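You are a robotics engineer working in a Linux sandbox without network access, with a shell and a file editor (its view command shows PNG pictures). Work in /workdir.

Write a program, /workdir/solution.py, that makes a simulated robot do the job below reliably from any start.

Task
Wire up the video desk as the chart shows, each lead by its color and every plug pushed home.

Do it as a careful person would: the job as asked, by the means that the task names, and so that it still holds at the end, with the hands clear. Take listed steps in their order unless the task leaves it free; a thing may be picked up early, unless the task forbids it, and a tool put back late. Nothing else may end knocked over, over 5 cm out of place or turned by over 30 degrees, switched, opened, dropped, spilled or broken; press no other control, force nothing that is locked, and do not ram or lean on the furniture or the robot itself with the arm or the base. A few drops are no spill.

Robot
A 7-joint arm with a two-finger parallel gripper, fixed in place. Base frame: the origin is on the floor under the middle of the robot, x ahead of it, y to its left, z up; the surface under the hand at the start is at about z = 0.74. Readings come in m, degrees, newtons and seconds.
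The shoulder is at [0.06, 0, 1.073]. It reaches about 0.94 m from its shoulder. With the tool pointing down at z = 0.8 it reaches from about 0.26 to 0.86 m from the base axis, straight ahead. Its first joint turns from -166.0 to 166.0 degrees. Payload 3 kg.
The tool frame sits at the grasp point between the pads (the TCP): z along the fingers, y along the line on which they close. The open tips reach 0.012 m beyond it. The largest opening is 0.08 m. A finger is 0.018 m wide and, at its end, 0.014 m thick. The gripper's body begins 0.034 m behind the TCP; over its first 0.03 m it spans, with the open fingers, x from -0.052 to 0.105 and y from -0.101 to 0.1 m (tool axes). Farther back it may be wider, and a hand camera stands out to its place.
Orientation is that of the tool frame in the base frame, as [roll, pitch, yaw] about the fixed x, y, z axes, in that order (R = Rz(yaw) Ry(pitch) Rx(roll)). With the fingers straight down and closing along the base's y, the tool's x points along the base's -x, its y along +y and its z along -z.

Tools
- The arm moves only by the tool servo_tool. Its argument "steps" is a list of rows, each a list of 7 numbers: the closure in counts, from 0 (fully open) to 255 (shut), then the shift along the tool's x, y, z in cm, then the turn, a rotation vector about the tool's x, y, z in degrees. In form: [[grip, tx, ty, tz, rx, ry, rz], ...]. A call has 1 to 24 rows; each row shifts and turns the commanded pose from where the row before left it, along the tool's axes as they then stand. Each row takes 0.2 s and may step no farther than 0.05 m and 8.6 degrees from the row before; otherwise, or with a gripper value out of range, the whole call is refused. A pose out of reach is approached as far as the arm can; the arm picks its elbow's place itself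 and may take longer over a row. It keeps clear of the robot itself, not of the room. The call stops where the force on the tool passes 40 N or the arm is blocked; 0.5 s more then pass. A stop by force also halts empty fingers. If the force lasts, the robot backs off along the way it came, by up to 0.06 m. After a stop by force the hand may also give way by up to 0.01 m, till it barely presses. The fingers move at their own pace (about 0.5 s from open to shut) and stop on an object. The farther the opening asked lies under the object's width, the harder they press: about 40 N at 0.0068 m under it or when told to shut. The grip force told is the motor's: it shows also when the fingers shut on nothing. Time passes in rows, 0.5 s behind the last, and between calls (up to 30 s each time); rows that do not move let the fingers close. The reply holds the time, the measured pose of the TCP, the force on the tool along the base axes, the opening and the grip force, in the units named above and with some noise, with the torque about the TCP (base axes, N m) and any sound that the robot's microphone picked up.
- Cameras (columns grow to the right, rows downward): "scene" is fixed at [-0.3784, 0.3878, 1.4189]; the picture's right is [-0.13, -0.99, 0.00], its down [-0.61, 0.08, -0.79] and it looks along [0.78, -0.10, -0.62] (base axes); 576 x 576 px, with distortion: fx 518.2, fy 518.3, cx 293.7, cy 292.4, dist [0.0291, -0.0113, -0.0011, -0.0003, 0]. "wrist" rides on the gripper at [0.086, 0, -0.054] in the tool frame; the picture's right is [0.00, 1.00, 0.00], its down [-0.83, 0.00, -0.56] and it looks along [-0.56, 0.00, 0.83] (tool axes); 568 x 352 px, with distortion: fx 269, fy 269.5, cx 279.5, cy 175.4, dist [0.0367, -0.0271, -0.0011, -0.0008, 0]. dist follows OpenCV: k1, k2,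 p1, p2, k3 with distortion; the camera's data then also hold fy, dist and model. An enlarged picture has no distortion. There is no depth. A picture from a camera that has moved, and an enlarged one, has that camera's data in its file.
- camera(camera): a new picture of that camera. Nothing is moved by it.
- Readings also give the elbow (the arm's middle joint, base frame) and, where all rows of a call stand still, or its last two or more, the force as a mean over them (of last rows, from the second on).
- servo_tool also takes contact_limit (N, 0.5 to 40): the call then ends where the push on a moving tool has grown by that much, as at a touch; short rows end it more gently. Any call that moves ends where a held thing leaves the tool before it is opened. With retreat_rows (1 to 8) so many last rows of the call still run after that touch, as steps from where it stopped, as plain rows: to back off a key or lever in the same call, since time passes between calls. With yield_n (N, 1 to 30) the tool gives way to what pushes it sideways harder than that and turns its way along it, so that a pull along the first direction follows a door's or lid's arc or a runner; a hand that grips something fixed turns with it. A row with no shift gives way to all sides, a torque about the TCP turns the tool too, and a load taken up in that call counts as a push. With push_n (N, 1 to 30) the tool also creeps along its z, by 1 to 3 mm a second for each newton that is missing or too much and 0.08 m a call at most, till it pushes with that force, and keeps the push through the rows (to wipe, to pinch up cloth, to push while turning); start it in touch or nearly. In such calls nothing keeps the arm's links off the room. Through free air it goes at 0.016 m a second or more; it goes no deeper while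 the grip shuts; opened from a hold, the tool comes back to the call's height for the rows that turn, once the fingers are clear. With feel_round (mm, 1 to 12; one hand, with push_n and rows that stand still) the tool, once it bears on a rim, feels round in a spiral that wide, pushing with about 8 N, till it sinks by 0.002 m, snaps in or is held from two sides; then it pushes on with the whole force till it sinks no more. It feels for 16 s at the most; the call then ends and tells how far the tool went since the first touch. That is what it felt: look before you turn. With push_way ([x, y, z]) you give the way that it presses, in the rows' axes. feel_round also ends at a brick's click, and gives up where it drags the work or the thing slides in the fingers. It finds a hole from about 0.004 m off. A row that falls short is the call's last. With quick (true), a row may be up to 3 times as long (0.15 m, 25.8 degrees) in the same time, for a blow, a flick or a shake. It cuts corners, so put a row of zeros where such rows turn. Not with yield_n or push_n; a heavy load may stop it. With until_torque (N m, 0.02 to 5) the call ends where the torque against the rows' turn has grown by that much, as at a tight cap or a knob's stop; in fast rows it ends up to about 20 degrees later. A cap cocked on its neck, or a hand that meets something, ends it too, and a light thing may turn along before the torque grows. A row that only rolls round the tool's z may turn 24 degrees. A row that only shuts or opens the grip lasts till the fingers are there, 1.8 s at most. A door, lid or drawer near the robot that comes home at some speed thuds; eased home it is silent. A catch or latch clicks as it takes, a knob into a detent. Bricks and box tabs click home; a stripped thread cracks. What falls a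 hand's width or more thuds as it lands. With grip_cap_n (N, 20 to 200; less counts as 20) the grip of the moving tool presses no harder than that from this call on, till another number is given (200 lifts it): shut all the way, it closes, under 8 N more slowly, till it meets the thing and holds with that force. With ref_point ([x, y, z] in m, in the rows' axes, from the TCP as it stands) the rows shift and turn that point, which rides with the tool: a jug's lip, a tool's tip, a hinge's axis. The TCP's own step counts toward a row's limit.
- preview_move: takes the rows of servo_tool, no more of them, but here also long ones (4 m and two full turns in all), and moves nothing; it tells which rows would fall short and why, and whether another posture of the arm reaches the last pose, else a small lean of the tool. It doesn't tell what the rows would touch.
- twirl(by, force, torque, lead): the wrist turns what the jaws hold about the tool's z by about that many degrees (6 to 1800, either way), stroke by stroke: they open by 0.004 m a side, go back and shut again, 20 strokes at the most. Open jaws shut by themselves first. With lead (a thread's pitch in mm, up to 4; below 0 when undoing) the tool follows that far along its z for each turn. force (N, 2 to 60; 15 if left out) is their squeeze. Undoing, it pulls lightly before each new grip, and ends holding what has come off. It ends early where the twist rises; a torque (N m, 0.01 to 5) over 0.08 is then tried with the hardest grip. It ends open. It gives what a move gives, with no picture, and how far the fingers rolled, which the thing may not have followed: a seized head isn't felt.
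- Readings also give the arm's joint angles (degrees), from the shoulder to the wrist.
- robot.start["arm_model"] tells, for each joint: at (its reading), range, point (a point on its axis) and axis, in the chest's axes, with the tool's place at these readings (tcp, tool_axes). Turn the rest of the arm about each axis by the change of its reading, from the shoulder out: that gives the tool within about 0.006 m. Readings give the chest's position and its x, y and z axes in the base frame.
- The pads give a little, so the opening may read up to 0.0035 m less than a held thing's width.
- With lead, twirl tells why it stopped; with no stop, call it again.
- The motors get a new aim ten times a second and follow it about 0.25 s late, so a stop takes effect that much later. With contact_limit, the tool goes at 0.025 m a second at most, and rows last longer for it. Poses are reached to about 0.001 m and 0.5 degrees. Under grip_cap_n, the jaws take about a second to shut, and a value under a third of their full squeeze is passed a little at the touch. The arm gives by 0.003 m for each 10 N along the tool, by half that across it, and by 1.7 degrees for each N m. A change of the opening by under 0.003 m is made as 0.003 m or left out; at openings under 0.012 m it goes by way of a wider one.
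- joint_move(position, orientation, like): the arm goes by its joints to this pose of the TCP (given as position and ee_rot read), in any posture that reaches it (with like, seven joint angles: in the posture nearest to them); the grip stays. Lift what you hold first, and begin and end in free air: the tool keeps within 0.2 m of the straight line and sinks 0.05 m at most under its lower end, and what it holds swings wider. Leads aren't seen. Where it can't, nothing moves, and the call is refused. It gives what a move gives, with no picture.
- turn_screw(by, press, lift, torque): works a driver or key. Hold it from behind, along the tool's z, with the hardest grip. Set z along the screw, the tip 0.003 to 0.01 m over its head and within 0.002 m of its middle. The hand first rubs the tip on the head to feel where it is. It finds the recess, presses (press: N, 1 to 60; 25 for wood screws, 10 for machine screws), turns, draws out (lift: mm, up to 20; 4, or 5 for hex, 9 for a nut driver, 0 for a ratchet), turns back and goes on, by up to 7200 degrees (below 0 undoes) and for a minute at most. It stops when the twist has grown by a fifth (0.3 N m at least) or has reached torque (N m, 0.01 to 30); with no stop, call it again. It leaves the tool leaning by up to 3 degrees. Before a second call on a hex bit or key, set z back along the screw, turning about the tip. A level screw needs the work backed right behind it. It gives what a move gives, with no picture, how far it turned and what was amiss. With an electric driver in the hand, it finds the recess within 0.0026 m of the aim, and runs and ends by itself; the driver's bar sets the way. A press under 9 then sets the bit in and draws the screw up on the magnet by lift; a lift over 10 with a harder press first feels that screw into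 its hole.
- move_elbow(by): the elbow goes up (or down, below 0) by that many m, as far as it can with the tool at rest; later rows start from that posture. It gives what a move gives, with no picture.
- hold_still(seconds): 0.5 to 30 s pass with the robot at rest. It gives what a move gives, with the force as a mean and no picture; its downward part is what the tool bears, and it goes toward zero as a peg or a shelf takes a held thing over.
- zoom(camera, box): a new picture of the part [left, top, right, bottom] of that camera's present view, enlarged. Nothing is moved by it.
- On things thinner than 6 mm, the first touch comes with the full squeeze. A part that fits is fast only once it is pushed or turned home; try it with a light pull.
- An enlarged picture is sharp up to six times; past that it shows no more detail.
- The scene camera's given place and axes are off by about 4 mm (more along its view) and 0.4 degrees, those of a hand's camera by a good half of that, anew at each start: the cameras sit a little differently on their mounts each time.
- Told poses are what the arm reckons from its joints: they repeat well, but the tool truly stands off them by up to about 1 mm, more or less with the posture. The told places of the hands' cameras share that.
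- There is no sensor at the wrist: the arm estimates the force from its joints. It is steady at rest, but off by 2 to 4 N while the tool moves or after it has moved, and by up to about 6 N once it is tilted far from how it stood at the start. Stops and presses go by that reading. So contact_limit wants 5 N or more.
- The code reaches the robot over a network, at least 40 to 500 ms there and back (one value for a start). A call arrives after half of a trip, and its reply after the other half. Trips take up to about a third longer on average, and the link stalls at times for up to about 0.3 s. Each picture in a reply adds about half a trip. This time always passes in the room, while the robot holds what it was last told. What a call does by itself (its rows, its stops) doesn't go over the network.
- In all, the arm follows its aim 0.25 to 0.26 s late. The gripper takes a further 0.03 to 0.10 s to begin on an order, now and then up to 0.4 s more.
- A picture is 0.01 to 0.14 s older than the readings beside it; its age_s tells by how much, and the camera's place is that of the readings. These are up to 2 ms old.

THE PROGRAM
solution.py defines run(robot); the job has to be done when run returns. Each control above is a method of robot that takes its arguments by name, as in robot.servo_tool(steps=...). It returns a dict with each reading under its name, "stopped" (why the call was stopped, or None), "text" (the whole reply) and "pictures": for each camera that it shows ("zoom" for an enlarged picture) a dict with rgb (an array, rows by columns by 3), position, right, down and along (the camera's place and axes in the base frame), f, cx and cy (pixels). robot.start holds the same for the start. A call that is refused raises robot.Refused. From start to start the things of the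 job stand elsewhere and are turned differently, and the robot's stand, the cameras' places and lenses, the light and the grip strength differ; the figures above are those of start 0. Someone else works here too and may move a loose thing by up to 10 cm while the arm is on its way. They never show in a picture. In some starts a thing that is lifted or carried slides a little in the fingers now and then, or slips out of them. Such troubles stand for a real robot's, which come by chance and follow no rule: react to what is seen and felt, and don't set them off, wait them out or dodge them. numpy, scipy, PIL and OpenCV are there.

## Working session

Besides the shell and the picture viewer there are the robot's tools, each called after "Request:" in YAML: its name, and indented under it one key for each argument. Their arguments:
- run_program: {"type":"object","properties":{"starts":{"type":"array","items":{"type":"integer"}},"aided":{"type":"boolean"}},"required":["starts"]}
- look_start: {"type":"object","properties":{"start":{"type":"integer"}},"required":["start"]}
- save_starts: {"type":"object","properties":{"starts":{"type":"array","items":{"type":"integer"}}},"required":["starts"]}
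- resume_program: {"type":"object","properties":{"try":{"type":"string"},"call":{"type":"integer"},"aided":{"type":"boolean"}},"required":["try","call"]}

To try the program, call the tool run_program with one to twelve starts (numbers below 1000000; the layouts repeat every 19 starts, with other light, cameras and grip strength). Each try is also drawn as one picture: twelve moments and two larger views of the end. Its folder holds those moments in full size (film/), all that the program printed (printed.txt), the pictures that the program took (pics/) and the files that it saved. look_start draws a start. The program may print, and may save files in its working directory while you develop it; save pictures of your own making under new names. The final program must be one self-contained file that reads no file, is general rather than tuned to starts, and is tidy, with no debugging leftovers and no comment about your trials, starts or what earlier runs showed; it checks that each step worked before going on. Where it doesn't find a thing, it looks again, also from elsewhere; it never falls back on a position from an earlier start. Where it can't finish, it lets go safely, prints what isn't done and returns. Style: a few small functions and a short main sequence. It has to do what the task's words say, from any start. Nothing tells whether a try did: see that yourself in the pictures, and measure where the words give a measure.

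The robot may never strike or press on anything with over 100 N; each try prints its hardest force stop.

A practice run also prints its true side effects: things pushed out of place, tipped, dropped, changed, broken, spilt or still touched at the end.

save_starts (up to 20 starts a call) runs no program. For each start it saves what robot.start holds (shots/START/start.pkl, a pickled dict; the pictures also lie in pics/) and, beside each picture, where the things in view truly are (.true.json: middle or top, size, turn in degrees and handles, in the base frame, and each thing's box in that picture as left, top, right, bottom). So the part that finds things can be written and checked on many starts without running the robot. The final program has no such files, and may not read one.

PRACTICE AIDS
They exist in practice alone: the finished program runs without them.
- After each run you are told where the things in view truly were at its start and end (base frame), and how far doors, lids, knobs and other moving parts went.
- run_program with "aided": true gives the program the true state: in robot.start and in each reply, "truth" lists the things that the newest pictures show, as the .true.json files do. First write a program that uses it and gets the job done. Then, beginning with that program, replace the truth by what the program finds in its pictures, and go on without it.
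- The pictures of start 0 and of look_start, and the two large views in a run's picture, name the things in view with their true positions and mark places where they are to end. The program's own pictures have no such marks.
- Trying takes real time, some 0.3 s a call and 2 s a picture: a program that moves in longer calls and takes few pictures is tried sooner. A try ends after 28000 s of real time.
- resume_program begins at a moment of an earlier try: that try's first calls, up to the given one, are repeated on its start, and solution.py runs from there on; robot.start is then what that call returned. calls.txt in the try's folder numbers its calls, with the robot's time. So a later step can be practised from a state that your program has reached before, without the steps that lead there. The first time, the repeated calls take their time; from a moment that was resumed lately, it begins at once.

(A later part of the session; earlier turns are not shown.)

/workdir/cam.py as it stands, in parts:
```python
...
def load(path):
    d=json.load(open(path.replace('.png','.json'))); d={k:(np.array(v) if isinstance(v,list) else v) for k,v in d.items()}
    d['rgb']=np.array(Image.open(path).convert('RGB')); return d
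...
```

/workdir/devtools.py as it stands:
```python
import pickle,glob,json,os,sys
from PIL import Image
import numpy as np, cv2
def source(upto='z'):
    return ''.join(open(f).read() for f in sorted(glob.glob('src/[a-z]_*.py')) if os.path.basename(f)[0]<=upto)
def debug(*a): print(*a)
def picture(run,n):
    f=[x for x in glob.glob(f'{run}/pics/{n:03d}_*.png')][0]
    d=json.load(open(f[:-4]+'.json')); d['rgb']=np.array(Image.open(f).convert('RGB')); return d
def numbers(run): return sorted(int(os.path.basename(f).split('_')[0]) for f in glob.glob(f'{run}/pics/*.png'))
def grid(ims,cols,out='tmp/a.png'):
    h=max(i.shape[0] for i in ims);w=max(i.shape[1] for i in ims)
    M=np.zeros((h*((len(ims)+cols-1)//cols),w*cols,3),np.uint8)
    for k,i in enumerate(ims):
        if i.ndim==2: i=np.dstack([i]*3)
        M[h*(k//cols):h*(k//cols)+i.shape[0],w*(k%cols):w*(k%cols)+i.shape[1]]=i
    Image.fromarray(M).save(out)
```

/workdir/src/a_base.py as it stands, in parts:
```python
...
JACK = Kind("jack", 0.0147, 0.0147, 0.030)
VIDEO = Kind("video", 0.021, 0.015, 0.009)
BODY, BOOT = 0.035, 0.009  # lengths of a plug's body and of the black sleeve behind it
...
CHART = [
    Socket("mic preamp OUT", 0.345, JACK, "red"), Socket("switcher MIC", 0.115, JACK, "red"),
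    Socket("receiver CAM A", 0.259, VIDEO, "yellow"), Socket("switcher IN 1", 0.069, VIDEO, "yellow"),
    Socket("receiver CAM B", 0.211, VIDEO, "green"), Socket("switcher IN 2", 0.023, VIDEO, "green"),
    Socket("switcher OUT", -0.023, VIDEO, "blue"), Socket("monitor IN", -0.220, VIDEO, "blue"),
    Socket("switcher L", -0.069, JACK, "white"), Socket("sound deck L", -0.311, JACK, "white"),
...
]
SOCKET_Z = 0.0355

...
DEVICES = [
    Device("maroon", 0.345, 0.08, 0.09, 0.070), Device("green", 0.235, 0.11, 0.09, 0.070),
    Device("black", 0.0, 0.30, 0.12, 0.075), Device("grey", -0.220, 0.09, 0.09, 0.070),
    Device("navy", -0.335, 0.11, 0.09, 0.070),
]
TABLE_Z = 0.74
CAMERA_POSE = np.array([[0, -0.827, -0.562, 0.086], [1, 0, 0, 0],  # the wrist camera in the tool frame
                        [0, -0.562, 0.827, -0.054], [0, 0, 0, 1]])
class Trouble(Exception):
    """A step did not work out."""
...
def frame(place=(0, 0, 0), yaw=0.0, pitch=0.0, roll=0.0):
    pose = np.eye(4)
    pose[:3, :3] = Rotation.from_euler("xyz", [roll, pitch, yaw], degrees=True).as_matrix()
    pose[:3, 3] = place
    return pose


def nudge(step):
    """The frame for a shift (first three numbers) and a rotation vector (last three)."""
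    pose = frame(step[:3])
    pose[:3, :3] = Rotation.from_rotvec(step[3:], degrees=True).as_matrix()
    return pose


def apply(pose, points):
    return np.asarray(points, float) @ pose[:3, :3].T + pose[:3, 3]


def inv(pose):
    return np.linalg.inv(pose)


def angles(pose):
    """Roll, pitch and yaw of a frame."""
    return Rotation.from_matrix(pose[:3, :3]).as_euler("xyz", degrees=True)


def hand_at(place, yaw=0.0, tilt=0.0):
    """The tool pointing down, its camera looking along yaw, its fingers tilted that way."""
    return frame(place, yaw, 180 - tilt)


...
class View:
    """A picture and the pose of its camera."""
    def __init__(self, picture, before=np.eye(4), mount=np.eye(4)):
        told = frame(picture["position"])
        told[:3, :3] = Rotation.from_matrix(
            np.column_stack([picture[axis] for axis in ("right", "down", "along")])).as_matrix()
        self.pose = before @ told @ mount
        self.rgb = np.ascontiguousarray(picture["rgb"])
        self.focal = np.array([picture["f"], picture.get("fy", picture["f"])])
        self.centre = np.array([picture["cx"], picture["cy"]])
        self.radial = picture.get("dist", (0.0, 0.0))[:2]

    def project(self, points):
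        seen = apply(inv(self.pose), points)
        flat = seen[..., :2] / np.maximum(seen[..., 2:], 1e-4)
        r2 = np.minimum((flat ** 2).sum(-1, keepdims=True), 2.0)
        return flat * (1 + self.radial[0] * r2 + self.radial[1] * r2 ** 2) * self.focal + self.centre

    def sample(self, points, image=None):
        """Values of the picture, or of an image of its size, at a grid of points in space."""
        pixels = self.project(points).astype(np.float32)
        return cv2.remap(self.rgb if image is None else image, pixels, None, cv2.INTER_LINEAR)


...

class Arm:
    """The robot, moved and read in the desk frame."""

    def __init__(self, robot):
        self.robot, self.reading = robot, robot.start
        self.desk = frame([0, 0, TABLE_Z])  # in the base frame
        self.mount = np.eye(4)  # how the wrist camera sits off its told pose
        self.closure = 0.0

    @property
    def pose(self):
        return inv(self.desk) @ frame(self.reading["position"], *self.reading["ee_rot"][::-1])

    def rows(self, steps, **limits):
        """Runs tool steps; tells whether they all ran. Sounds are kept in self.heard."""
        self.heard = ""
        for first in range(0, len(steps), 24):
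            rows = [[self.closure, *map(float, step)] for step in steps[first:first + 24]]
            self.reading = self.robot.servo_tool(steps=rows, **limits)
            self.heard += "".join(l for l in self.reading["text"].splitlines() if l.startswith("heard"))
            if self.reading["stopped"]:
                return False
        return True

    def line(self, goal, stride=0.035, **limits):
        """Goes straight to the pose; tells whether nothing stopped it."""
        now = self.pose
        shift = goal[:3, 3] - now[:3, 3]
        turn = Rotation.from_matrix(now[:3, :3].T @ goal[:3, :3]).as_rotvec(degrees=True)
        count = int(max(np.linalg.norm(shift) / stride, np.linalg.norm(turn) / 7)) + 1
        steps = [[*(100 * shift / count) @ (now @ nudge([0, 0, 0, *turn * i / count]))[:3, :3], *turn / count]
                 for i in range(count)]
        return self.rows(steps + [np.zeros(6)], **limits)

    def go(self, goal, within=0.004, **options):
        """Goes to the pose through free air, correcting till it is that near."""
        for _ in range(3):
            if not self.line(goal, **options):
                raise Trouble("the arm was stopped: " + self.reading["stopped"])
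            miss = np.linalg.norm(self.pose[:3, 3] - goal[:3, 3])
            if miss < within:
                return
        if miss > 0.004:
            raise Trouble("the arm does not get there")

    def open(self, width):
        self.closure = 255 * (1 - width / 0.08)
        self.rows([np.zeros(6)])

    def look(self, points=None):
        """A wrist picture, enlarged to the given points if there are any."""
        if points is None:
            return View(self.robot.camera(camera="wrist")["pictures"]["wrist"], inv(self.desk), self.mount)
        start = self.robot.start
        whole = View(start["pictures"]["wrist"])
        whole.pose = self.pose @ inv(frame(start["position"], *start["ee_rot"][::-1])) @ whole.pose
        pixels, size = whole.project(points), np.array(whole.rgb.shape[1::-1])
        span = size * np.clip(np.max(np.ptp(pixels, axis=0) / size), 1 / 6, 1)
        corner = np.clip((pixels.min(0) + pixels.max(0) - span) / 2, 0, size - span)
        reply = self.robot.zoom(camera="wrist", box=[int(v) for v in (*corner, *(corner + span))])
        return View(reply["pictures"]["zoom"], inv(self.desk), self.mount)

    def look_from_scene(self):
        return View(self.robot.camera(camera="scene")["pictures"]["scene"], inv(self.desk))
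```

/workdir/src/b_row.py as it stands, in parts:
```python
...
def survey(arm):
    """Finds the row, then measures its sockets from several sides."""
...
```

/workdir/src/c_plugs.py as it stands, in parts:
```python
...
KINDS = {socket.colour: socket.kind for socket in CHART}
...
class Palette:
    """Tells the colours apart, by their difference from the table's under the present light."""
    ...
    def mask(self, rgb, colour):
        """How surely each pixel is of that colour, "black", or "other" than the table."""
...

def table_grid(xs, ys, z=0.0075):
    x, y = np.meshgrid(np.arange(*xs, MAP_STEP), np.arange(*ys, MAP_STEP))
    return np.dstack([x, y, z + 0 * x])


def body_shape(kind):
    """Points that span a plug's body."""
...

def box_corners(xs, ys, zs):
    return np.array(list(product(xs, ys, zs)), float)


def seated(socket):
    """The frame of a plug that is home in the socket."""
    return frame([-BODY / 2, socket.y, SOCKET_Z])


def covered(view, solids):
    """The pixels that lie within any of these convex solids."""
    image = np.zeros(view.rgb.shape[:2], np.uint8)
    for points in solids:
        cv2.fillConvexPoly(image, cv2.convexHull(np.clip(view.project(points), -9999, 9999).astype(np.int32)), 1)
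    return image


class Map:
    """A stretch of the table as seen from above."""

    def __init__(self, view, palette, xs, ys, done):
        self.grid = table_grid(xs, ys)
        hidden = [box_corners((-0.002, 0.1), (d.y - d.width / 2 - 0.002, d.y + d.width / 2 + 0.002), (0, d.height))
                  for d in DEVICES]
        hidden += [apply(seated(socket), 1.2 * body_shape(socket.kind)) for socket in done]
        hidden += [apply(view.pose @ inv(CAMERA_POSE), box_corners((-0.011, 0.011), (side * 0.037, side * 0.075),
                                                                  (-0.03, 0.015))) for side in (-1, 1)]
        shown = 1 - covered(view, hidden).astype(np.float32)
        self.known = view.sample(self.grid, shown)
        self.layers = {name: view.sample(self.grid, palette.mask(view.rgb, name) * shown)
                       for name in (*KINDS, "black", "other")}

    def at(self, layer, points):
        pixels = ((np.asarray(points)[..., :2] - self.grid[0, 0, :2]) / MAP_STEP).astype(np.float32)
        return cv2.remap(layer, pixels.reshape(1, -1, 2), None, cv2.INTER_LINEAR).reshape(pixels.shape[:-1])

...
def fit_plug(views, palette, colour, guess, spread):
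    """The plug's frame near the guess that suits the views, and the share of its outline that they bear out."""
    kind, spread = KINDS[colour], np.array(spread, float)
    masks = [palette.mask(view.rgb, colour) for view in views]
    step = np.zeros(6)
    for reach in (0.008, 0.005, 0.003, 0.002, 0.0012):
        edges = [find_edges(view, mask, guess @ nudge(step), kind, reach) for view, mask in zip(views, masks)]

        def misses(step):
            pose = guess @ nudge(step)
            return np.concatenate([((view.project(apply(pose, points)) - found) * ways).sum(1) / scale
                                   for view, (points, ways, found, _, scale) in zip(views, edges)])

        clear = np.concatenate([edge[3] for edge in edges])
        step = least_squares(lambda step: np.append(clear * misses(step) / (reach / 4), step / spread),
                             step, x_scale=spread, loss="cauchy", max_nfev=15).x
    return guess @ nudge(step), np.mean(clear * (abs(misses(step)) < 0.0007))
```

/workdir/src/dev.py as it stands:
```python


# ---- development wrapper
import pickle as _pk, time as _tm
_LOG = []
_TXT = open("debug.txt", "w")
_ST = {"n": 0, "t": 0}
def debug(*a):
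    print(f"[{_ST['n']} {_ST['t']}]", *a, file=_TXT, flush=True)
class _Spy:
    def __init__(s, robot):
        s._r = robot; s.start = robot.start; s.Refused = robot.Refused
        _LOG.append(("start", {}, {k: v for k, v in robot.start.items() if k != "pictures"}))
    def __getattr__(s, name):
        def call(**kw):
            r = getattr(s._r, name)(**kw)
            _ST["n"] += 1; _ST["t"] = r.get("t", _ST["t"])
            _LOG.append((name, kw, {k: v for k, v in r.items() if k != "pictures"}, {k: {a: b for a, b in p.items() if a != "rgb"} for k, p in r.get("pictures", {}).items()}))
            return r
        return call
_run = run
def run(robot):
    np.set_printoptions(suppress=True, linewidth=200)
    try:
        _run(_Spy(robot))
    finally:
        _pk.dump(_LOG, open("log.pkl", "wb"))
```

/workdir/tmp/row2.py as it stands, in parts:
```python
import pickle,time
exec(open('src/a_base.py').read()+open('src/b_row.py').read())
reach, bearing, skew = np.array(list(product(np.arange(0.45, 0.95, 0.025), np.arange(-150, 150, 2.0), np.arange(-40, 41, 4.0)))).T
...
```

```bash
cd /workdir && python3 - <<'EOF'
import re
a=open('src/a_base.py').read()
a=a.replace("SOCKET_Z = 0.0355","SOCKET_Z = 0.036\nLYING_Z = 0.0075  # height of the axis of a plug on the table")
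a=a.replace('''def hand_at(place''','''def box_corners(xs, ys, zs):
    return np.array(list(product(xs, ys, zs)), float)


def hand_at(place''')
a=a.replace('''        self.radial = picture.get("dist", (0.0, 0.0))[:2]
''','''        self.radial = picture.get("dist", (0.0, 0.0))[:2]
        self.fingers = []  # convex solids that hide a part of the picture
''')
old=a[a.index("class Arm:"):]
new='''class Arm:
    """The robot, moved and read in the desk frame."""

    def __init__(self, robot):
        self.robot, self.reading = robot, robot.start
        self.desk = frame([0, 0, TABLE_Z])  # in the base frame
        self.mount = np.eye(4)  # how the wrist camera sits off its told pose
        self.shoulder = np.add(robot.start["chest position"], robot.start["arm_model"]["point"][1])
        self.closure = 0.0
        self.sounds = []

    @property
    def pose(self):
        return inv(self.desk) @ frame(self.reading["position"], *self.reading["ee_rot"][::-1])

    def reaches(self, hand):
        """Whether the pose is well within the arm's length and the wrist's turn."""
        pose = self.desk @ hand
        wrist = apply(pose, [0, 0, -0.207]) - self.shoulder
        along = wrist @ pose[:3, 2]
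        across = np.linalg.norm(wrist - along * pose[:3, 2])
        turn = angles(frame(yaw=np.degrees(np.arctan2(wrist[1], wrist[0]))).T @ pose @ hand_at([0, 0, 0]))[2]
        return np.hypot(across - 0.088, along) < 0.705 and -105 < turn < 150

    def rows(self, steps, **limits):
        """Runs tool steps; tells whether they all ran."""
        for first in range(0, len(steps), 24):
            rows = [[self.closure, *map(float, step)] for step in steps[first:first + 24]]
            self.reading = self.robot.servo_tool(steps=rows, **limits)
            self.sounds += [line for line in self.reading["text"].splitlines() if line.startswith("heard")]
            if self.reading["stopped"]:
                return False
        return True

    def line(self, goal, stride=0.035, **limits):
        """Goes straight to the pose; tells whether nothing stopped it."""
        now = self.pose
        shift = goal[:3, 3] - now[:3, 3]
        turn = Rotation.from_matrix(now[:3, :3].T @ goal[:3, :3]).as_rotvec(degrees=True)
        count = int(max(np.linalg.norm(shift) / stride, np.linalg.norm(turn) / 7)) + 1
        steps = [[*(100 * shift / count) @ (now @ nudge([0, 0, 0, *turn * i / count]))[:3, :3], *turn / count]
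                 for i in range(count)]
        return self.rows(steps + [np.zeros(6)], **limits)

    def go(self, goal, within=0.004, **options):
        """Goes to the pose through free air, correcting till it is that near."""
        for _ in range(3):
            if not self.line(goal, **options):
                raise Trouble("the arm was stopped: " + self.reading["stopped"])
            miss = np.linalg.norm(self.pose[:3, 3] - goal[:3, 3])
            if miss < within:
                return
        if miss > 0.004:
            raise Trouble("the arm does not get there")

    def open(self, width):
        self.closure = 255 * (1 - width / 0.08)
        self.rows([np.zeros(6)])

    def look(self, points=None):
        """A wrist picture, enlarged to the given points if there are any."""
        if points is None:
            picture = self.robot.camera(camera="wrist")["pictures"]["wrist"]
        else:
            whole = View(self.robot.start["pictures"]["wrist"])
            whole.pose = self.pose @ CAMERA_POSE
            pixels, size = whole.project(points), np.array(whole.rgb.shape[1::-1])
            span = size * np.clip(np.max(np.ptp(pixels, axis=0) / size), 1 / 6, 1)
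            corner = np.clip((pixels.min(0) + pixels.max(0) - span) / 2, 0, size - span)
            box = [int(edge) for edge in (*corner, *(corner + span))]
            picture = self.robot.zoom(camera="wrist", box=box)["pictures"]["zoom"]
        view, gap = View(picture, inv(self.desk), self.mount), self.reading["opening"] / 2
        view.fingers = [apply(self.pose, box_corners((-0.011, 0.011), (side * (gap - 0.002), side * (gap + 0.03)),
                                                     (-0.03, 0.015))) for side in (-1, 1)]
        return view

    def look_from_scene(self):
        return View(self.robot.camera(camera="scene")["pictures"]["scene"], inv(self.desk))


'''
a=a.replace(old,new)
open('src/a_base.py','w').write(a)

c=open('src/c_plugs.py').read()
c=c.replace('''def box_corners(xs, ys, zs):
    return np.array(list(product(xs, ys, zs)), float)


''','')
c=c.replace("def table_grid(xs, ys, z=0.0075):","def table_grid(xs, ys):").replace("np.dstack([x, y, z + 0 * x])","np.dstack([x, y, LYING_Z + 0 * x])")
old=c[c.index("    def __init__(self, view, palette, xs, ys, done):"):c.index("    def at(self")]
new='''    def __init__(self, views, palette, xs, ys, done):
        self.grid = table_grid(xs, ys)
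        solids = [box_corners((-0.002, 0.1), (d.y - d.width / 2 - 0.002, d.y + d.width / 2 + 0.002), (0, d.height))
                  for d in DEVICES]
        solids += [apply(seated(socket), 1.2 * body_shape(socket.kind)) for socket in done]
        nearest = np.full(self.grid.shape[:2], np.inf)
        self.layers = {name: np.zeros(nearest.shape, np.float32) for name in (*KINDS, "black", "other")}
        for view in views:
            distance = np.linalg.norm(self.grid - view.pose[:3, 3], axis=-1)
            better = (view.sample(self.grid, 1 - covered(view, solids + view.fingers)) > 0) & (distance < nearest)
            nearest[better] = distance[better]
            for name, layer in self.layers.items():
                layer[better] = view.sample(self.grid, palette.mask(view.rgb, name))[better]

'''
c=c.replace(old,new)
old=c[c.index("        step = least_squares(lambda step: np.append(clear"):]
new='''        step = least_squares(lambda step: np.append(clear * np.arctan(misses(step) / (reach / 4)), step / spread),
                             step, x_scale=spread, max_nfev=15).x
    return guess @ nudge(step), np.mean(clear * (abs(misses(step)) < 0.0007))


'''
c=c.replace(old,new)
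open('src/c_plugs.py','w').write(c)
EOF
cat > src/d_plan.py <<'EOF'
# ---------------------------------------------------------------- planning a grasp

Grasp = namedtuple("Grasp", "cost hand opening hold")  # hold: the plug in the tool frame, once gripped
Move = namedtuple("Move", "socket plug grasp")


def hand_points(opening):
    """Points that fill the hand, in the tool frame."""
    boxes = [((-0.021, 0.021), (-0.102, 0.102), (-0.055, -0.034)), ((-0.028, 0.028), (-0.102, 0.102), (-0.1, -0.055)),
             ((-0.052, -0.028), (-0.04, 0.04), (-0.08, -0.042)), ((0.075, 0.11), (-0.022, 0.022), (-0.08, -0.046))]
    boxes += [((-0.009, 0.009), (side * opening / 2, side * (opening / 2 + 0.016)), (-0.034, 0.012)) for side in (-1, 1)]
    return np.vstack([np.stack(np.meshgrid(*(np.linspace(*ends, int(np.ptp(ends) / step) + 2)
                                             for ends, step in zip(box, (0.007, 0.014, 0.007)))), -1).reshape(-1, 3)
                      for box in boxes])


def has_room(arm, hand, opening, done):
    """Whether the hand can stand there, clear of the devices, the chart and the plugs that are in."""
    boxes = [((0, d.y - d.width / 2, 0), (d.depth, d.y + d.width / 2, d.height)) for d in DEVICES]
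    boxes += [((0.06, -0.27, 0), (0.09, -0.17, 0.13)), ((0.12, -0.5, 0), (0.3, 0.5, 0.5))]
    boxes += [((-BODY - BOOT, s.y - s.kind.width / 2, SOCKET_Z - 0.0075), (0, s.y + s.kind.width / 2, SOCKET_Z + 0.0075))
              for s in done]
    if not arm.reaches(hand):
        return False
    points = apply(hand, hand_points(opening))
    return all(np.maximum(low - points, points - high).max(1).min() > 0.002 for low, high in np.array(boxes))


def docking(arm, socket, hold, done):
    """The hand's pose with the held plug home, rolled about a jack's pin if it has to be; or None."""
    for roll in (0, 6, -6, 12, -12, 18, -18, 24, -24) if socket.kind is JACK else (0,):
        hand = seated(socket) @ frame(roll=roll) @ inv(hold)
        if has_room(arm, hand, socket.kind.width + 0.008, done):
            return hand
    return None


def pinch(along, tilt):
    """The hand in a lying plug's frame, its fingertips just over the table at that point of the axis."""
    back = 0.012 + 0.009 * np.tan(np.radians(tilt)) - (LYING_Z - 0.002) / np.cos(np.radians(tilt))
    return hand_at([along, 0, 0], 0, tilt) @ frame([0, 0, -back])


def clutter(table, plug, kind, along, turn, opening):
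    """The share of the fingers' ways that other things take up."""
    x, y = np.meshgrid(np.linspace(-0.012, 0.012, 13), np.linspace(-1, 1, 41) * (opening / 2 + 0.016))
    spots = apply(frame([along, 0, 0], turn), np.dstack([x, y, 0 * x]))
    beside = abs(spots[..., 1]) > kind.width / 2 + 0.003
    return table.at(table.layers["other"], apply(plug, spots[beside])).mean()


def plan_grasp(arm, table, plug, socket, done):
    """The best way to take the plug for that socket, or None."""
    kind, options = socket.kind, []
    flat = frame([*plug[:2, 3], LYING_Z], angles(plug)[2])
    for along, turn, slack in product((0.003, -0.002, -0.006, -0.010, -0.013), (0, 10, -10, 20, -20), (0.012, 0.007)):
        opening = kind.width + slack + 0.0005 * abs(turn)
        cost = 20 * clutter(table, flat, kind, along, turn, opening)
        cost += 50 * abs(along + 0.002) + 0.03 * abs(turn) + 80 * (0.012 - slack)
        options += [(cost + 0.04 * abs(tilt - 14), along, turn, tilt, opening) for tilt in (10, 14, 18, 22)]
    for cost, along, turn, tilt, opening in sorted(options):
        hand = flat @ frame([along, 0, 0], turn) @ pinch(0, tilt)
        hold = inv(pinch(along, tilt))
        if has_room(arm, hand, opening, done) and docking(arm, socket, hold, done) is not None:
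            return Grasp(cost, hand, opening, hold)
    return None


def choose(arm, table, done, failures):
    """The move to make next: a plug that is easy to take, and the socket for it."""
    moves = []
    for colour in KINDS:
        sockets = [socket for socket in CHART if socket.colour == colour and socket not in done]
        plugs = sorted(table.plugs(colour)[:len(sockets)], key=lambda plug: -plug[1, 3])
        if len(plugs) < len(sockets):
            sockets = [min(sockets, key=lambda socket: abs(socket.y - plug[1, 3])) for plug in plugs]
        for socket, plug in zip(sockets, plugs):
            grasp = plan_grasp(arm, table, plug, socket, done)
            debug("  option", socket.name, np.round(plug[:2, 3], 3), round(angles(plug)[2]), grasp and round(grasp.cost, 2))
            if grasp:
                begun = any(other.colour == colour for other in done)
                cost = grasp.cost + failures[socket] - 6 * plug[0, 3] + (-2 if begun else 3 * abs(socket.y - plug[1, 3]))
                moves.append((cost, Move(socket, plug, grasp)))
    if not moves:
        raise Trouble("no plug can be taken")
    return min(moves, key=lambda item: item[0])[1]


EOF
cat > src/e_work.py <<'EOF'
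# ---------------------------------------------------------------- handling a plug

TRAVEL_Z = 0.11


def raised(hand, z):
    return frame([0, 0, z - hand[2, 3]]) @ hand


def overview(arm):
    """Pictures of the whole table in front of the devices."""
    arm.open(0.08)
    views = []
    for y in (-0.3, 0, 0.3)[::-1 if arm.pose[1, 3] > 0 else 1]:
        arm.go(hand_at([-0.16, y, 0.22], tilt=-15))
        views.append(arm.look(box_corners((-0.33, 0), (y - 0.17, y + 0.17), [0])))
    return views


def hover(arm, palette, move, done):
    """Follows the plug from above until the hand stands over the grasp."""
    socket, plug, grasp = move
    for _ in range(3):
        arm.go(raised(grasp.hand, TRAVEL_Z))
        x, y = plug[:2, 3]
        view = arm.look(apply(plug, box_corners((-0.06, 0.06), (-0.06, 0.06), [0])))
        table = Map([view], palette, (x - 0.08, x + 0.08), (y - 0.08, y + 0.08), done)
        near = [pose for pose in table.plugs(socket.colour) if np.linalg.norm(pose[:3, 3] - plug[:3, 3]) < 0.03]
        if not near:
            raise Trouble("the plug is no longer there")
        plug, share = fit_plug([view], palette, socket.colour, near[0], [0.005, 0.005, 0.0002, 0.3, 0.3, 10])
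        before, grasp = grasp, plan_grasp(arm, table, plug, socket, done)
        debug("hover", np.round(plug[:3, 3], 4), np.round(angles(plug), 1), round(share, 2), grasp and (round(grasp.cost, 2), np.round(angles(grasp.hand)), grasp.opening))
        if grasp is None:
            raise Trouble("the plug cannot be taken as it lies")
        if np.linalg.norm(grasp.hand[:3, 3] - before.hand[:3, 3]) < 0.015:
            return grasp
    raise Trouble("the plug does not lie still")


def holds(arm, kind):
    return arm.closure == 255 and abs(arm.reading["opening"] + 0.001 - kind.width) < 0.002


def pick(arm, grasp, kind):
    """Grips the plug and lifts it."""
    arm.open(grasp.opening)
    arm.go(raised(grasp.hand, 0.035), within=0.001)
    if not arm.line(grasp.hand, stride=0.005, contact_limit=9) and arm.pose[2, 3] > grasp.hand[2, 3] + 0.002:
        raise Trouble("the fingers met something")
    arm.open(0)
    debug("closed", arm.reading["opening"], arm.reading["contact_force"], np.round(arm.pose[:3, 3] - grasp.hand[:3, 3], 4))
    if not holds(arm, kind):
        raise Trouble("the fingers did not close on the plug")
    back = grasp.hand @ grasp.hold @ frame([-0.015, 0, 0.012]) @ inv(grasp.hold)
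    arm.go(back)
    arm.go(raised(back, 0.075))


def measure_hold(arm, palette, socket, hold, done):
    """Looks at the plug in the fingers, with the table behind it."""
    mates = [other.y for other in done if other.colour == socket.colour]
    y = socket.y + 0.3 * (mates[0] - socket.y) if mates else socket.y
    arm.go(hand_at([-0.13, y, 0.075], tilt=-5))
    if not holds(arm, socket.kind):
        raise Trouble("the plug slipped out")
    view = arm.look(apply(arm.pose @ hold, box_corners((-0.03, 0.03), (-0.022, 0.022), (-0.016, 0.016))))
    plug, share = fit_plug([view], palette, socket.colour, arm.pose @ hold, [0.004, 0.0005, 0.003, 0.3, 8, 1])
    delta = inv(arm.pose @ hold) @ plug
    debug("hold", np.round(delta[:3, 3] * 1000, 1), np.round(angles(delta), 1), round(share, 2), arm.reading["opening"])
    if share < 0.4:
        raise Trouble("the plug is not seen in the fingers")
    return inv(arm.pose) @ plug


def push_home(arm, socket, dock):
    """Feeds the plug into the socket and presses till it snaps; else draws it back. Tells which."""
    def short_of(gap):
        return frame([-gap, 0, 0]) @ dock

    nose = socket.kind.nose
    arm.go(raised(short_of(nose + 0.008), dock[2, 3] + 0.025))
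    arm.go(short_of(nose + 0.005), within=0.0004)
    arm.sounds.clear()
    if socket.kind is JACK:
        arm.line(short_of(nose - 0.008), stride=0.002, contact_limit=7)
        debug("probe", np.round(arm.pose[:3, 3] - dock[:3, 3], 4), arm.reading["stopped"], arm.reading["contact_force"])
    if socket.kind is VIDEO or dock[0, 3] - arm.pose[0, 3] < nose - 0.004:
        arm.line(short_of(-0.006), stride=0.003, contact_limit=28)
        debug("push", np.round(arm.pose[:3, 3] - dock[:3, 3], 4), arm.reading["stopped"], arm.reading["contact_force"], arm.sounds)
    if any("snap" in sound for sound in arm.sounds):
        return True
    arm.go(short_of(nose + 0.012), stride=0.005)
    return False


def plug_in(arm, palette, socket, hold, done):
    """Puts the held plug into the socket, looking at it anew after each miss."""
    for lift in (0, 0, 0.003, -0.003):
        hold = measure_hold(arm, palette, socket, hold, done)
        dock = docking(arm, socket, hold, done)
        if dock is None:
            raise Trouble("the plug sits badly in the fingers")
        if push_home(arm, socket, frame([0, 0, lift]) @ dock):
            arm.open(socket.kind.width + 0.008)
            arm.go(raised(arm.pose, TRAVEL_Z))
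            return
    raise Trouble("the plug does not go in")


def let_go(arm):
    """Lays down whatever the fingers hold, and lifts the hand clear."""
    if arm.closure == 255 and arm.reading["opening"] > 0.002 and arm.pose[2, 3] > 0.022:
        spot = [min(arm.pose[0, 3], -0.13), arm.pose[1, 3], 0.016]
        arm.line(hand_at([*spot[:2], arm.pose[2, 3]], tilt=14), stride=0.01)
        arm.line(hand_at(spot, tilt=14), stride=0.005, contact_limit=7)
    arm.open(min(arm.reading["opening"] + 0.01, 0.08))
    arm.line(raised(arm.pose, max(arm.pose[2, 3], TRAVEL_Z)))


# ---------------------------------------------------------------- the job

def wire_up(arm, done):
    """Plugs in one plug after another, adding their sockets to done."""
    failures = dict.fromkeys(CHART, 0)
    for _ in range(24):
        views = overview(arm)
        if len(done) == len(CHART):
            return
        palette = Palette(views[1])
        move = choose(arm, Map(views, palette, (-0.34, 0), (-0.52, 0.52), done), done, failures)
        debug("MOVE", move.socket.name)
        try:
            grasp = hover(arm, palette, move, done)
            pick(arm, grasp, move.socket.kind)
            plug_in(arm, palette, move.socket, grasp.hold, done)
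            done.append(move.socket)
        except Trouble as trouble:
            debug("TROUBLE", trouble)
            print(f"{move.socket.name}: {trouble}")
            failures[move.socket] += 1
            let_go(arm)


def run(robot):
    arm, done = Arm(robot), []
    try:
        survey(arm)
        debug("desk", *arm.desk[:3, 3], angles(arm.desk)[2])
        wire_up(arm, done)
    except Trouble as trouble:
        print(trouble)
        let_go(arm)
    missing = [socket.name for socket in CHART if socket not in done]
    print("Not plugged in: " + ", ".join(missing) if missing else "All plugs are home.")
EOF
cat > build.sh <<'EOF'
#!/bin/bash
cd /workdir; cat src/[a-z]_*.py src/dev.py > solution.py; python3 -c "import ast;ast.parse(open('solution.py').read())"
EOF
chmod +x build.sh; ./build.sh; tail -c 200 src/b_row.py | cat -A | tail -4
```

```text
            return$
    raise Trouble("the sockets were not found")$
$
$
```

Request:
run_program:
  starts: [0]
  aided: true

```text
start 0: the program ran to its end; ended at 1350 s after 943 calls; force stops 1, the hardest at 47 N; side effects: none; picture: runs/008_start0/film.png
truly, at the start (base frame, m): red lead middle [0.047, 0.44, 0.743]; red jack plug middle [0.106, 0.553, 0.747], turned -43.0 degrees; red jack plug middle [0.154, 0.509, 0.747], turned -43.0 degrees; yellow lead middle [0.169, 0.433, 0.743]; yellow video plug middle [0.266, 0.501, 0.747], turned -71.0 degrees; yellow video plug middle [0.287, 0.439, 0.747], turned -71.0 degrees; green lead middle [0.284, 0.355, 0.743]; green video plug middle [0.378, 0.426, 0.747], turned -69.0 degrees; green video plug middle [0.401, 0.364, 0.747], turned -69.0 degrees; blue lead middle [0.368, 0.274, 0.743]; blue video plug middle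 [0.467, 0.338, 0.747], turned -73.0 degrees; blue video plug middle [0.486, 0.275, 0.747], turned -73.0 degrees; white lead middle [0.449, 0.076, 0.743]; white jack plug middle [0.531, 0.174, 0.747], turned -55.0 degrees; white jack plug middle [0.569, 0.12, 0.747], turned -55.0 degrees; orange lead middle [0.544, -0.074, 0.742]
truly, at the end (base frame, m): red lead middle [0.263, 0.484, 0.756]; red jack plug middle [0.256, 0.645, 0.776], turned -45.0 degrees; red jack plug middle [0.419, 0.483, 0.776], turned -45.0 degrees; yellow lead middle [0.34, 0.417, 0.753]; yellow video plug middle [0.338, 0.527, 0.748], turned 29.0 degrees; yellow video plug middle [0.444, 0.443, 0.775], turned -46.0 degrees; green lead middle [0.338, 0.4, 0.755]; green video plug middle [0.344, 0.543, 0.776], turned -43.0 degrees; green video plug middle [0.477, 0.411, 0.776], turned -46.0 degrees; blue lead middle [0.454, 0.251, 0.751]; blue video plug middle [0.509, 0.377, 0.775], turned -44.0 degrees; blue video plug middle [0.539, 0.28, 0.749], turned -3.0 degrees; white lead middle [0.562, 0.106, 0.755]; white jack plug middle [0.506, 0.206, 0.753], turned -51.0 degrees; white jack plug middle [0.72, 0.182, 0.776], turned -45.0 degrees; orange lead middle [0.535, 0.134, 0.746]
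sound deck R: the plug does not go in
mic preamp OUT: the plug does not go in
switcher L: the plug does not go in
switcher L: the plug cannot be taken as it lies
switcher L: the plug does not go in
mic preamp OUT: the plug does not go in
sound deck R: the plug does not go in
sound deck R: the plug does not go in
sound deck R: the plug does not go in
sound deck R: the plug does not go in
mic preamp OUT: the plug does not go in
mic preamp OUT: the plug does not go in
sound deck R: the plug does not go in
switcher L: the arm was stopped: stopped in row 2: the force on the tool passed its limit at 47 N (the readings are from after the stop); the commanded pose is now the measured one
Not plugged in: switcher L, sound deck R
```

```bash
cd /workdir && grep -v option runs/008_start0/debug.txt | cut -c1-220 | head -120
```

```text
[19 27.7] calib 28 [-2.96  7.88  0.07 -0.21  1.91 -1.   -1.3  -0.16  0.21  0.24] [0.28 0.46 0.72]
[19 27.7] calib 28 [ 0.02  0.09 -0.12  0.01 -0.21 -0.27  0.26 -0.05  0.06  0.02] [0.29 0.5  0.56]
[19 27.7] desk 0.5056101063183269 0.40696547507316666 0.7399492601768104 45.04562315507848
[26 36.8] MOVE switcher OUT
[28 41.1] hover [-0.0749 -0.0215  0.0074] [ -0.    0.  -28.1] 0.84 (np.float32(0.0), array([180.,  14., 152.]), 0.033)
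[32 46.8] closed 0.0202 [-1.2, 0.8, -0.8] [-0.0004  0.0001  0.0002]
[36 50.9] hold [ 2.8  0.1 -1. ] [ 0.   1.5 -0.1] 0.96 0.0202
[41 58.0] push [ 0.002  -0.0002 -0.0005] None [-11.3, -5.8, 1.1] ['heard: snap']
[50 70.7] MOVE monitor IN
[52 75.4] hover [-0.1099 -0.0815  0.0075] [ 0.   0.  -6.6] 0.84 (np.float32(0.0), array([-180.,   14.,  173.]), 0.033)
[57 82.3] closed 0.0202 [-1.6, -1.2, 0.9] [ 0.0005 -0.      0.    ]
[61 86.1] hold [ 2.  -0.  -0.5] [ 0.   1.4 -0.2] 0.97 0.0202
[65 92.2] push [ 0.0025 -0.0003 -0.0005] None [-10.9, -8.3, -0.6] ['heard: snap']
[74 103.9] MOVE receiver CAM A
[76 107.5] hover [-0.1028  0.2372  0.0075] [  0.    0.1 -26.1] 0.84 (np.float32(0.0), array([180.,  14., 154.]), 0.033)
[80 113.1] closed 0.0202 [-1.5, 0.6, -0.8] [ 0.0001 -0.0006  0.    ]
[84 117.2] hold [ 2.2  0.2 -0.4] [-0.   1.8  0.3] 0.98 0.0202
[89 124.4] push [ 0.0023  0.0004 -0.0007] None [-8.1, -6.5, -1.1] ['heard: snap']
[98 136.1] MOVE switcher IN 1
[100 141.6] hover [-0.1305  0.1758  0.0075] [ -0.    0.1 -29.3] 0.84 (np.float32(0.02), array([-180.,   14.,  151.]), 0.033)
[104 147.3] closed 0.0202 [-0.9, -0.3, 0.4] [ 0.0001 -0.0001  0.    ]
[108 151.4] hold [ 3.2  0.1 -0.6] [ 0.1  1.  -0.3] 0.98 0.0202
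[113 158.6] push [ 0.003  -0.0001 -0.0004] None [-7.6, -7.0, -1.0] ['heard: snap']
[122 171.3] MOVE switcher IN 2
[124 176.0] hover [-0.1029  0.0436  0.0074] [ -0.    0.  -24.2] 0.83 (np.float32(0.0), array([-180.,   14.,  156.]), 0.033)
[128 181.6] closed 0.0202 [-1.0, 1.2, -0.7] [ 0.0005 -0.0001  0.0004]
[132 185.6] hold [ 2.   0.1 -1.5] [ 0.   1.8 -0.1] 0.94 0.0202
[136 191.6] push [-0.0006 -0.     -0.0002] None [-14.1, -15.1, 1.6] []
[140 196.1] hold [-0.2 -0.1  0.6] [ 0.   1.8 -0.1] 0.94 0.0202
[145 203.3] push [ 0.0022 -0.     -0.0007] None [-10.2, -10.8, 0.9] ['heard: snap']
[154 216.3] MOVE receiver CAM B
[156 221.2] hover [-0.0723  0.1008  0.0074] [-0.1  0.1  5.3] 0.83 (np.float32(1.85), array([-180.,   14., -175.]), 0.028)
[160 226.9] closed 0.0202 [-0.9, -0.6, 0.4] [0.0001 0.0005 0.0006]
[164 230.6] hold [ 4.2 -0.3 -1.1] [-0.   1.6  0.3] 0.97 0.0202
[169 238.0] push [ 0.0018 -0.0004 -0.0008] None [-8.1, -11.6, -0.8] []
[172 241.5] hold [0.1 0.1 0.4] [ 0.  -3.  -0.5] 0.98 0.0202
[177 248.7] push [ 0.0024 -0.0002 -0.0009] None [-7.6, -8.5, -1.9] ['heard: snap']
[186 260.3] MOVE sound deck L
[188 263.9] hover [-0.1665 -0.2465  0.0075] [ 0.   0.1 -9.9] 1.0 (np.float32(0.0), array([180.,  14., 170.]), 0.0267)
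[192 269.6] closed 0.0136 [-2.1, -1.1, -0.4] [ 0.0007 -0.      0.    ]
[196 273.5] hold [-1.8 -0.1  0.5] [-0.  -0.1 -0.1] 0.78 0.0136
[201 280.5] probe [-0.0214 -0.0006  0.0003] None [-0.3, -2.6, -0.2]
[202 283.4] push [ 0.0003 -0.001   0.0006] None [-14.8, -14.8, 1.4] ['heard: snap']
[212 296.0] MOVE sound deck R
[214 302.4] hover [-0.1941 -0.3722  0.0076] [ 0.   0.1 14.1] 1.0 (np.float32(0.0), array([-180.,   14., -166.]), 0.0267)
[218 308.2] closed 0.0138 [0.4, 1.4, 0.6] [0.0005 0.0002 0.0006]
[222 312.0] hold [-3.1 -0.7 -3.3] [-0.2 15.6 -1.5] 0.96 0.0138
[227 318.8] probe [-0.029  -0.      0.0004] stopped in row 5: the force on the tool changed by as much as was asked; the commanded pose now lies on the row's line, as far along as the tool got [-1.6, 0.3, -2.1]
[230 322.1] hold [0.4 0.  0. ] [ 0.   0.  -0.3] 0.87 0.0138
[235 329.2] probe [-0.028   0.0003  0.0001] stopped in row 6: the force on the tool changed by as much as was asked; the commanded pose now lies on the row's line, as far along as the tool got [-6.1, -1.7, 1.2]
[238 332.5] hold [-0.1  0.4  0. ] [-0.  -1.1  0.3] 0.93 0.0138
[243 339.6] probe [-0.0284  0.     -0.0002] stopped in row 6: the force on the tool changed by as much as was asked; the commanded pose now lies on the row's line, as far along as the tool got [-2.0, -1.9, -2.7]
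[246 342.9] hold [-0.4 -0.7 -0.6] [-0.   0.6  0.1] 0.93 0.0138
[249 348.0] probe [-0.0288 -0.0003  0.0001] stopped in row 6: the force on the tool changed by as much as was asked; the commanded pose now lies on the row's line, as far along as the tool got [-2.0, 0.5, -1.6]
[250 349.4] TROUBLE the plug does not go in
[261 365.3] MOVE mic preamp OUT
[263 368.8] hover [-0.1881  0.3857  0.0075] [-0.   0.1  2.3] 1.0 (np.float32(0.0), array([ 180.,   14., -178.]), 0.0267)
[267 374.4] closed 0.0136 [0.3, 0.3, 1.0] [-0.0004 -0.0003  0.0003]
[271 378.1] hold [-0.7 -0.3  0.2] [-0.   0.7 -0.1] 0.79 0.0136
[276 385.0] probe [-0.0214 -0.0003 -0.0001] None [-1.8, 0.3, -0.3]
[277 387.6] push [-0.0101  0.0003  0.    ] stopped in row 9: the force on the tool changed by as much as was asked; the commanded pose now lies on the row's line, as far along as the tool got [-0.1, 0.2, -0.6] []
[280 391.2] hold [-0.2 -0.  -0.3] [-0.  -0.   0.3] 0.82 0.0138
[285 398.2] probe [-0.022   0.0001 -0.0002] None [-2.3, 0.2, -1.1]
[286 400.7] push [-0.0096  0.0002 -0.0002] stopped in row 10: the force on the tool changed by as much as was asked; the commanded pose now lies on the row's line, as far along as the tool got [-4.2, -4.3, 2.0] []
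[289 404.4] hold [-0.6  0.5  0.7] [-0.  -1.3 -0.1] 0.82 0.0138
[294 410.9] probe [-0.0288  0.0001 -0.0012] stopped in row 6: the force on the tool changed by as much as was asked; the commanded pose now lies on the row's line, as far along as the tool got [-0.6, -1.2, -1.6]
[297 413.9] hold [-0.1 -0.1 -0. ] [-0.   0.3 -0. ] 0.84 0.0138
[302 420.6] probe [-0.0295 -0.0001  0.0006] stopped in row 6: the force on the tool changed by as much as was asked; the commanded pose now lies on the row's line, as far along as the tool got [-2.7, 0.6, -1.9]
[303 422.0] TROUBLE the plug does not go in
[314 437.7] MOVE switcher L
[316 441.1] hover [-0.1554 -0.1813  0.0075] [  0.    0.1 -10.3] 0.86 (np.float32(1.69), array([180.,  14., 150.]), 0.0367)
[320 446.7] closed 0.0138 [0.9, -0.8, -1.5] [ 0.0002 -0.0003  0.0007]
[326 453.2] hold [ 2.3 -0.9 -4.6] [-0.4 14.4 -3.1] 1.0 0.0138
[330 459.6] probe [-0.0266 -0.0003 -0.0003] stopped in row 7: the force on the tool changed by as much as was asked; the commanded pose now lies on the row's line, as far along as the tool got [-0.6, -0.7, -1.9]
[333 463.2] hold [ 0.1 -0.3 -2. ] [-0.   2.7 -0.7] 0.9 0.0136
[338 470.8] probe [-0.025  -0.0006  0.0001] stopped in row 8: the force on the tool changed by as much as was asked; the commanded pose now lies on the row's line, as far along as the tool got [-1.9, -1.6, -1.9]
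[339 472.6] push [-0.022  -0.0005 -0.0042] stopped in row 6: the force on the tool changed by as much as was asked; the commanded pose now lies on the row's line, as far along as the tool got [-0.4, -0.7, -1.0] []
[342 476.7] hold [-0.7 -0.1 -2.2] [ 0.  -0.5 -0.5] 0.81 0.0134
[347 484.4] probe [-0.0221 -0.     -0.0006] None [-2.0, -0.7, -1.7]
[348 487.3] push [ 0.004  -0.0001  0.0002] None [-10.7, -8.7, -0.6] []
[351 492.5] hold [ 4.9  0.8 -3.1] [-0.   6.7 -0.2] 0.42 0.0138
[356 501.0] probe [-0.0231 -0.0002 -0.0011] None [-1.7, -0.4, 1.8]
[357 503.8] push [ 0.0059  0.0001 -0.0006] None [-3.6, -2.1, -0.1] []
[358 506.6] TROUBLE the plug does not go in
[369 521.5] MOVE switcher L
[371 526.2] hover [-0.0985 -0.0953  0.0076] [  0.   -0.  159.4] 0.67 None
[371 526.2] TROUBLE the plug cannot be taken as it lies
[380 537.3] MOVE switcher L
[382 541.9] hover [-0.0998 -0.0939  0.0076] [  0.   -0.  -18.8] 0.66 (np.float32(0.03), array([180.,  14., 161.]), 0.0267)
[386 547.6] closed 0.0134 [-0.5, -0.3, -1.2] [-0.0001  0.0001 -0.0002]
[390 551.5] hold [-5.  -0.5 -0.7] [-0.1  8.5 -0.9] 0.74 0.0134
[394 557.8] probe [-0.0252 -0.     -0.0001] stopped in row 8: the force on the tool changed by as much as was asked; the commanded pose now lies on the row's line, as far along as the tool got [-1.1, -0.6, -1.3]
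[395 559.7] push [-0.0206 -0.0001 -0.0067] stopped in row 7: the force on the tool changed by as much as was asked; the commanded pose now lies on the row's line, as far along as the tool got [-1.5, 0.1, -1.6] []
[398 563.2] hold [-1.5  0.3 -1.4] [-0.  -3.3  0.2] 0.79 0.0138
[403 570.4] probe [-0.0231 -0.0005 -0.0002] None [-4.3, -4.1, -3.2]
[404 573.3] push [ 0.0021 -0.0004  0.0006] None [-11.2, -11.9, -1.0] []
[408 578.6] hold [ 5.9  0.2 -4.2] [-0.  -6.6  0.1] 0.8 0.0146
[413 585.6] probe [-0.0222 -0.0003  0.0005] None [0.0, -0.1, -1.2]
[414 588.5] push [ 0.0052  0.0003 -0.0003] None [-1.4, -2.6, 0.2] []
[417 592.7] hold [ 2.6 -0.1 -0.9] [ 0.  -3.1 -0.1] 0.78 0.0146
[422 599.9] probe [-0.0224 -0.      0.0004] None [-0.3, -1.7, -1.1]
[423 602.8] push [0.0037 0.0003 0.0003] None [-8.3, -6.5, 1.0] []
[424 605.6] TROUBLE the plug does not go in
[435 621.0] MOVE mic preamp OUT
[437 624.6] hover [-0.1249  0.3459  0.0075] [ 0.   0.2 -0.8] 1.0 (np.float32(0.0), array([180.,  14., 179.]), 0.0267)
[441 630.1] closed 0.0136 [-1.2, 1.3, 0.8] [ 0.0011 -0.0005 -0.0002]
[445 633.8] hold [-1.3 -0.   0.2] [-0.   0.3 -0. ] 0.81 0.0136
[450 640.8] probe [-0.0219 -0.     -0.0002] None [-1.4, -0.2, -2.1]
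[451 643.4] push [-0.0054 -0.     -0.0004] stopped in row 10: the force on the tool changed by as much as was asked; the commanded pose now lies on the row's line, as far along as the tool got [2.5, 6.2, -4.1] []
[454 647.2] hold [-0.4 -0.  -0.2] [-0.   1.2  0. ] 0.85 0.0138
[459 654.2] probe [-0.0233  0.0002  0.    ] None [-0.6, -0.7, -0.5]
[460 656.7] push [-0.0096  0.0006 -0.0004] stopped in row 9: the force on the tool changed by as much as was asked; the commanded pose now lies on the row's line, as far along as the tool got [-1.9, 0.0, -2.1] []
[463 660.6] hold [ 0.2 -0.1 -0.1] [-0.  -0.4  0.6] 0.78 0.0138
[467 666.4] probe [-0.027   0.0002 -0.0015] stopped in row 7: the force on the tool changed by as much as was asked; the commanded pose now lies on the row's line, as far along as the tool got [-1.3, -1.3, -3.5]
[470 669.4] hold [-0.1  0.4 -0. ] [-0.   1.  -0.1] 0.75 0.0138
[475 676.2] probe [-0.0293  0.0003 -0.0009] stopped in row 6: the force on the tool changed by as much as was asked; the commanded pose now lies on the row's line, as far along as the tool got [-1.4, 0.4, -0.5]
[476 677.7] TROUBLE the plug does not go in
[487 693.3] MOVE sound deck R
[489 697.0] hover [-0.1265 -0.3563  0.0076] [-0.   0.1 24.6] 1.0 (np.float32(0.0), array([ 180.,   14., -155.]), 0.0267)
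[494 703.8] closed 0.0136 [-0.9, -0.4, 0.6] [-0.0001  0.0003  0.    ]
```

View /workdir/runs/008_start0/film.png

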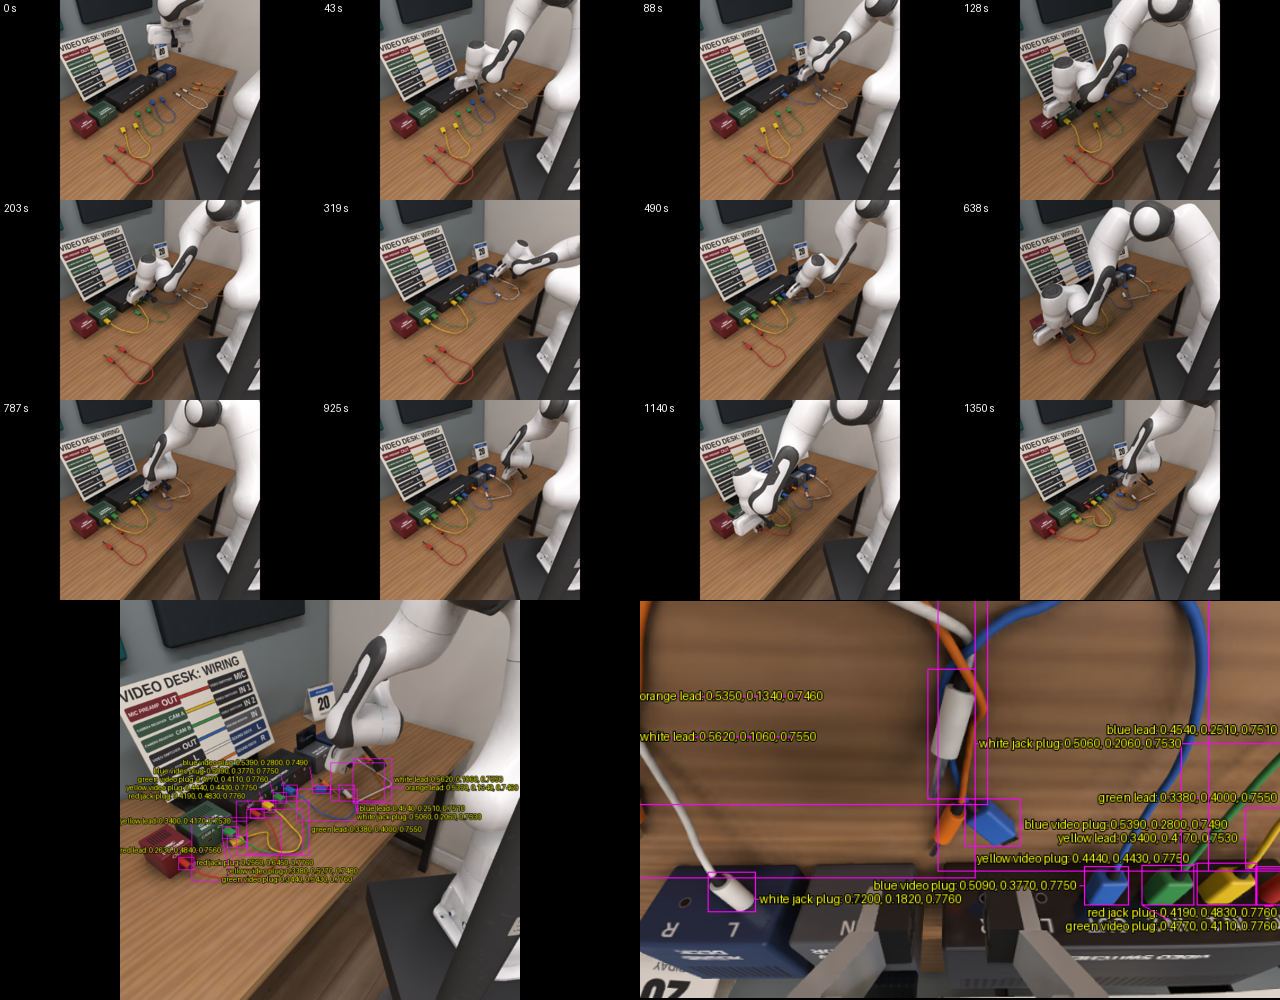

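```bash
cd /workdir && cat >> devtools.py <<'EOF'
class Run:
    def __init__(s,run):
        s.dir=glob.glob(f'runs/{run}*')[0] if not os.path.isdir(run) else run
        s.log=pickle.load(open(s.dir+'/log.pkl','rb'))
        files=[f for f in sorted(glob.glob(s.dir+'/pics/*.png'),key=lambda f:int(os.path.basename(f).split('_')[0])) if not os.path.basename(f).startswith('000')]
        calls=[i for i,e in enumerate(s.log) if i and e[3]]
        s.file=dict(zip(calls,files)) if len(calls)==len(files) else print('mismatch',len(calls),len(files))
        s.text=open(s.dir+'/debug.txt').read().splitlines()
        for l in s.text:
            if '] desk ' in l:
                s.deskv=[float(v) for v in l.split('] desk ')[1].split()]
    def rgb(s,n): return np.array(Image.open(s.file[n]).convert('RGB'))
    def pic(s,n):
        d=dict(list(s.log[n][3].values())[0]); d['rgb']=s.rgb(n); return d
    def reading(s,n):
        while 'position' not in s.log[n][2]: n-=1
        return s.log[n][2]
    def lines(s,key): return [(int(l[1:].split()[0]),l) for l in s.text if l.startswith('[') and key in l]
    def sounds(s): return [(i,l) for i,e in enumerate(s.log) for l in e[2].get('text','').splitlines() if l.startswith('heard')]
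    def show(s,ns,cols=4,scale=0.7,out='tmp/a.png'):
        ims=[]
        for n in ns:
            im=cv2.resize(s.rgb(n),None,fx=scale,fy=scale,interpolation=cv2.INTER_AREA); cv2.putText(im,str(n),(4,16),0,0.55,(255,255,0),1); ims.append(im)
        grid(ims,cols,out)
EOF
python3 -c "
from devtools import *
r=Run('008')
print(r.sounds())
r.show([36,164,196,222,230,271,326,351,390,408,417,445])
"; grep -E "MOVE|TROUBLE" runs/008_start0/debug.txt | cut -c1-80 | tail -24
```

```text
[(41, 'heard: snap'), (65, 'heard: snap'), (89, 'heard: snap'), (113, 'heard: snap'), (145, 'heard: snap'), (177, 'heard: snap'), (202, 'heard: snap'), (327, 'heard: pop'), (553, 'heard: snap'), (607, 'heard: thud'), (653, 'heard: thud'), (703, 'heard: thud'), (772, 'heard: pop'), (781, 'heard: snap'), (837, 'heard: thud'), (868, 'heard: snap'), (919, 'heard: thud'), (936, 'heard: pop')]
[371 526.2] TROUBLE the plug cannot be taken as it lies
[380 537.3] MOVE switcher L
[424 605.6] TROUBLE the plug does not go in
[435 621.0] MOVE mic preamp OUT
[476 677.7] TROUBLE the plug does not go in
[487 693.3] MOVE sound deck R
[528 747.5] TROUBLE the plug does not go in
[539 762.9] MOVE switcher R
[563 800.4] MOVE sound deck R
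[603 856.3] TROUBLE the plug does not go in
[614 872.1] MOVE sound deck R
[649 922.3] TROUBLE the plug does not go in
[660 938.4] MOVE sound deck R
[699 994.1] TROUBLE the plug does not go in
[710 1009.5] MOVE mic preamp OUT
[752 1067.0] TROUBLE the plug does not go in
[763 1082.2] MOVE switcher MIC
[791 1123.1] MOVE mic preamp OUT
[832 1183.0] TROUBLE the plug does not go in
[843 1202.9] MOVE mic preamp OUT
[878 1255.1] MOVE sound deck R
[915 1306.5] TROUBLE the plug does not go in
[926 1322.1] MOVE switcher L
[939 1342.0] TROUBLE the arm was stopped: stopped in row 2: the force on the too
```

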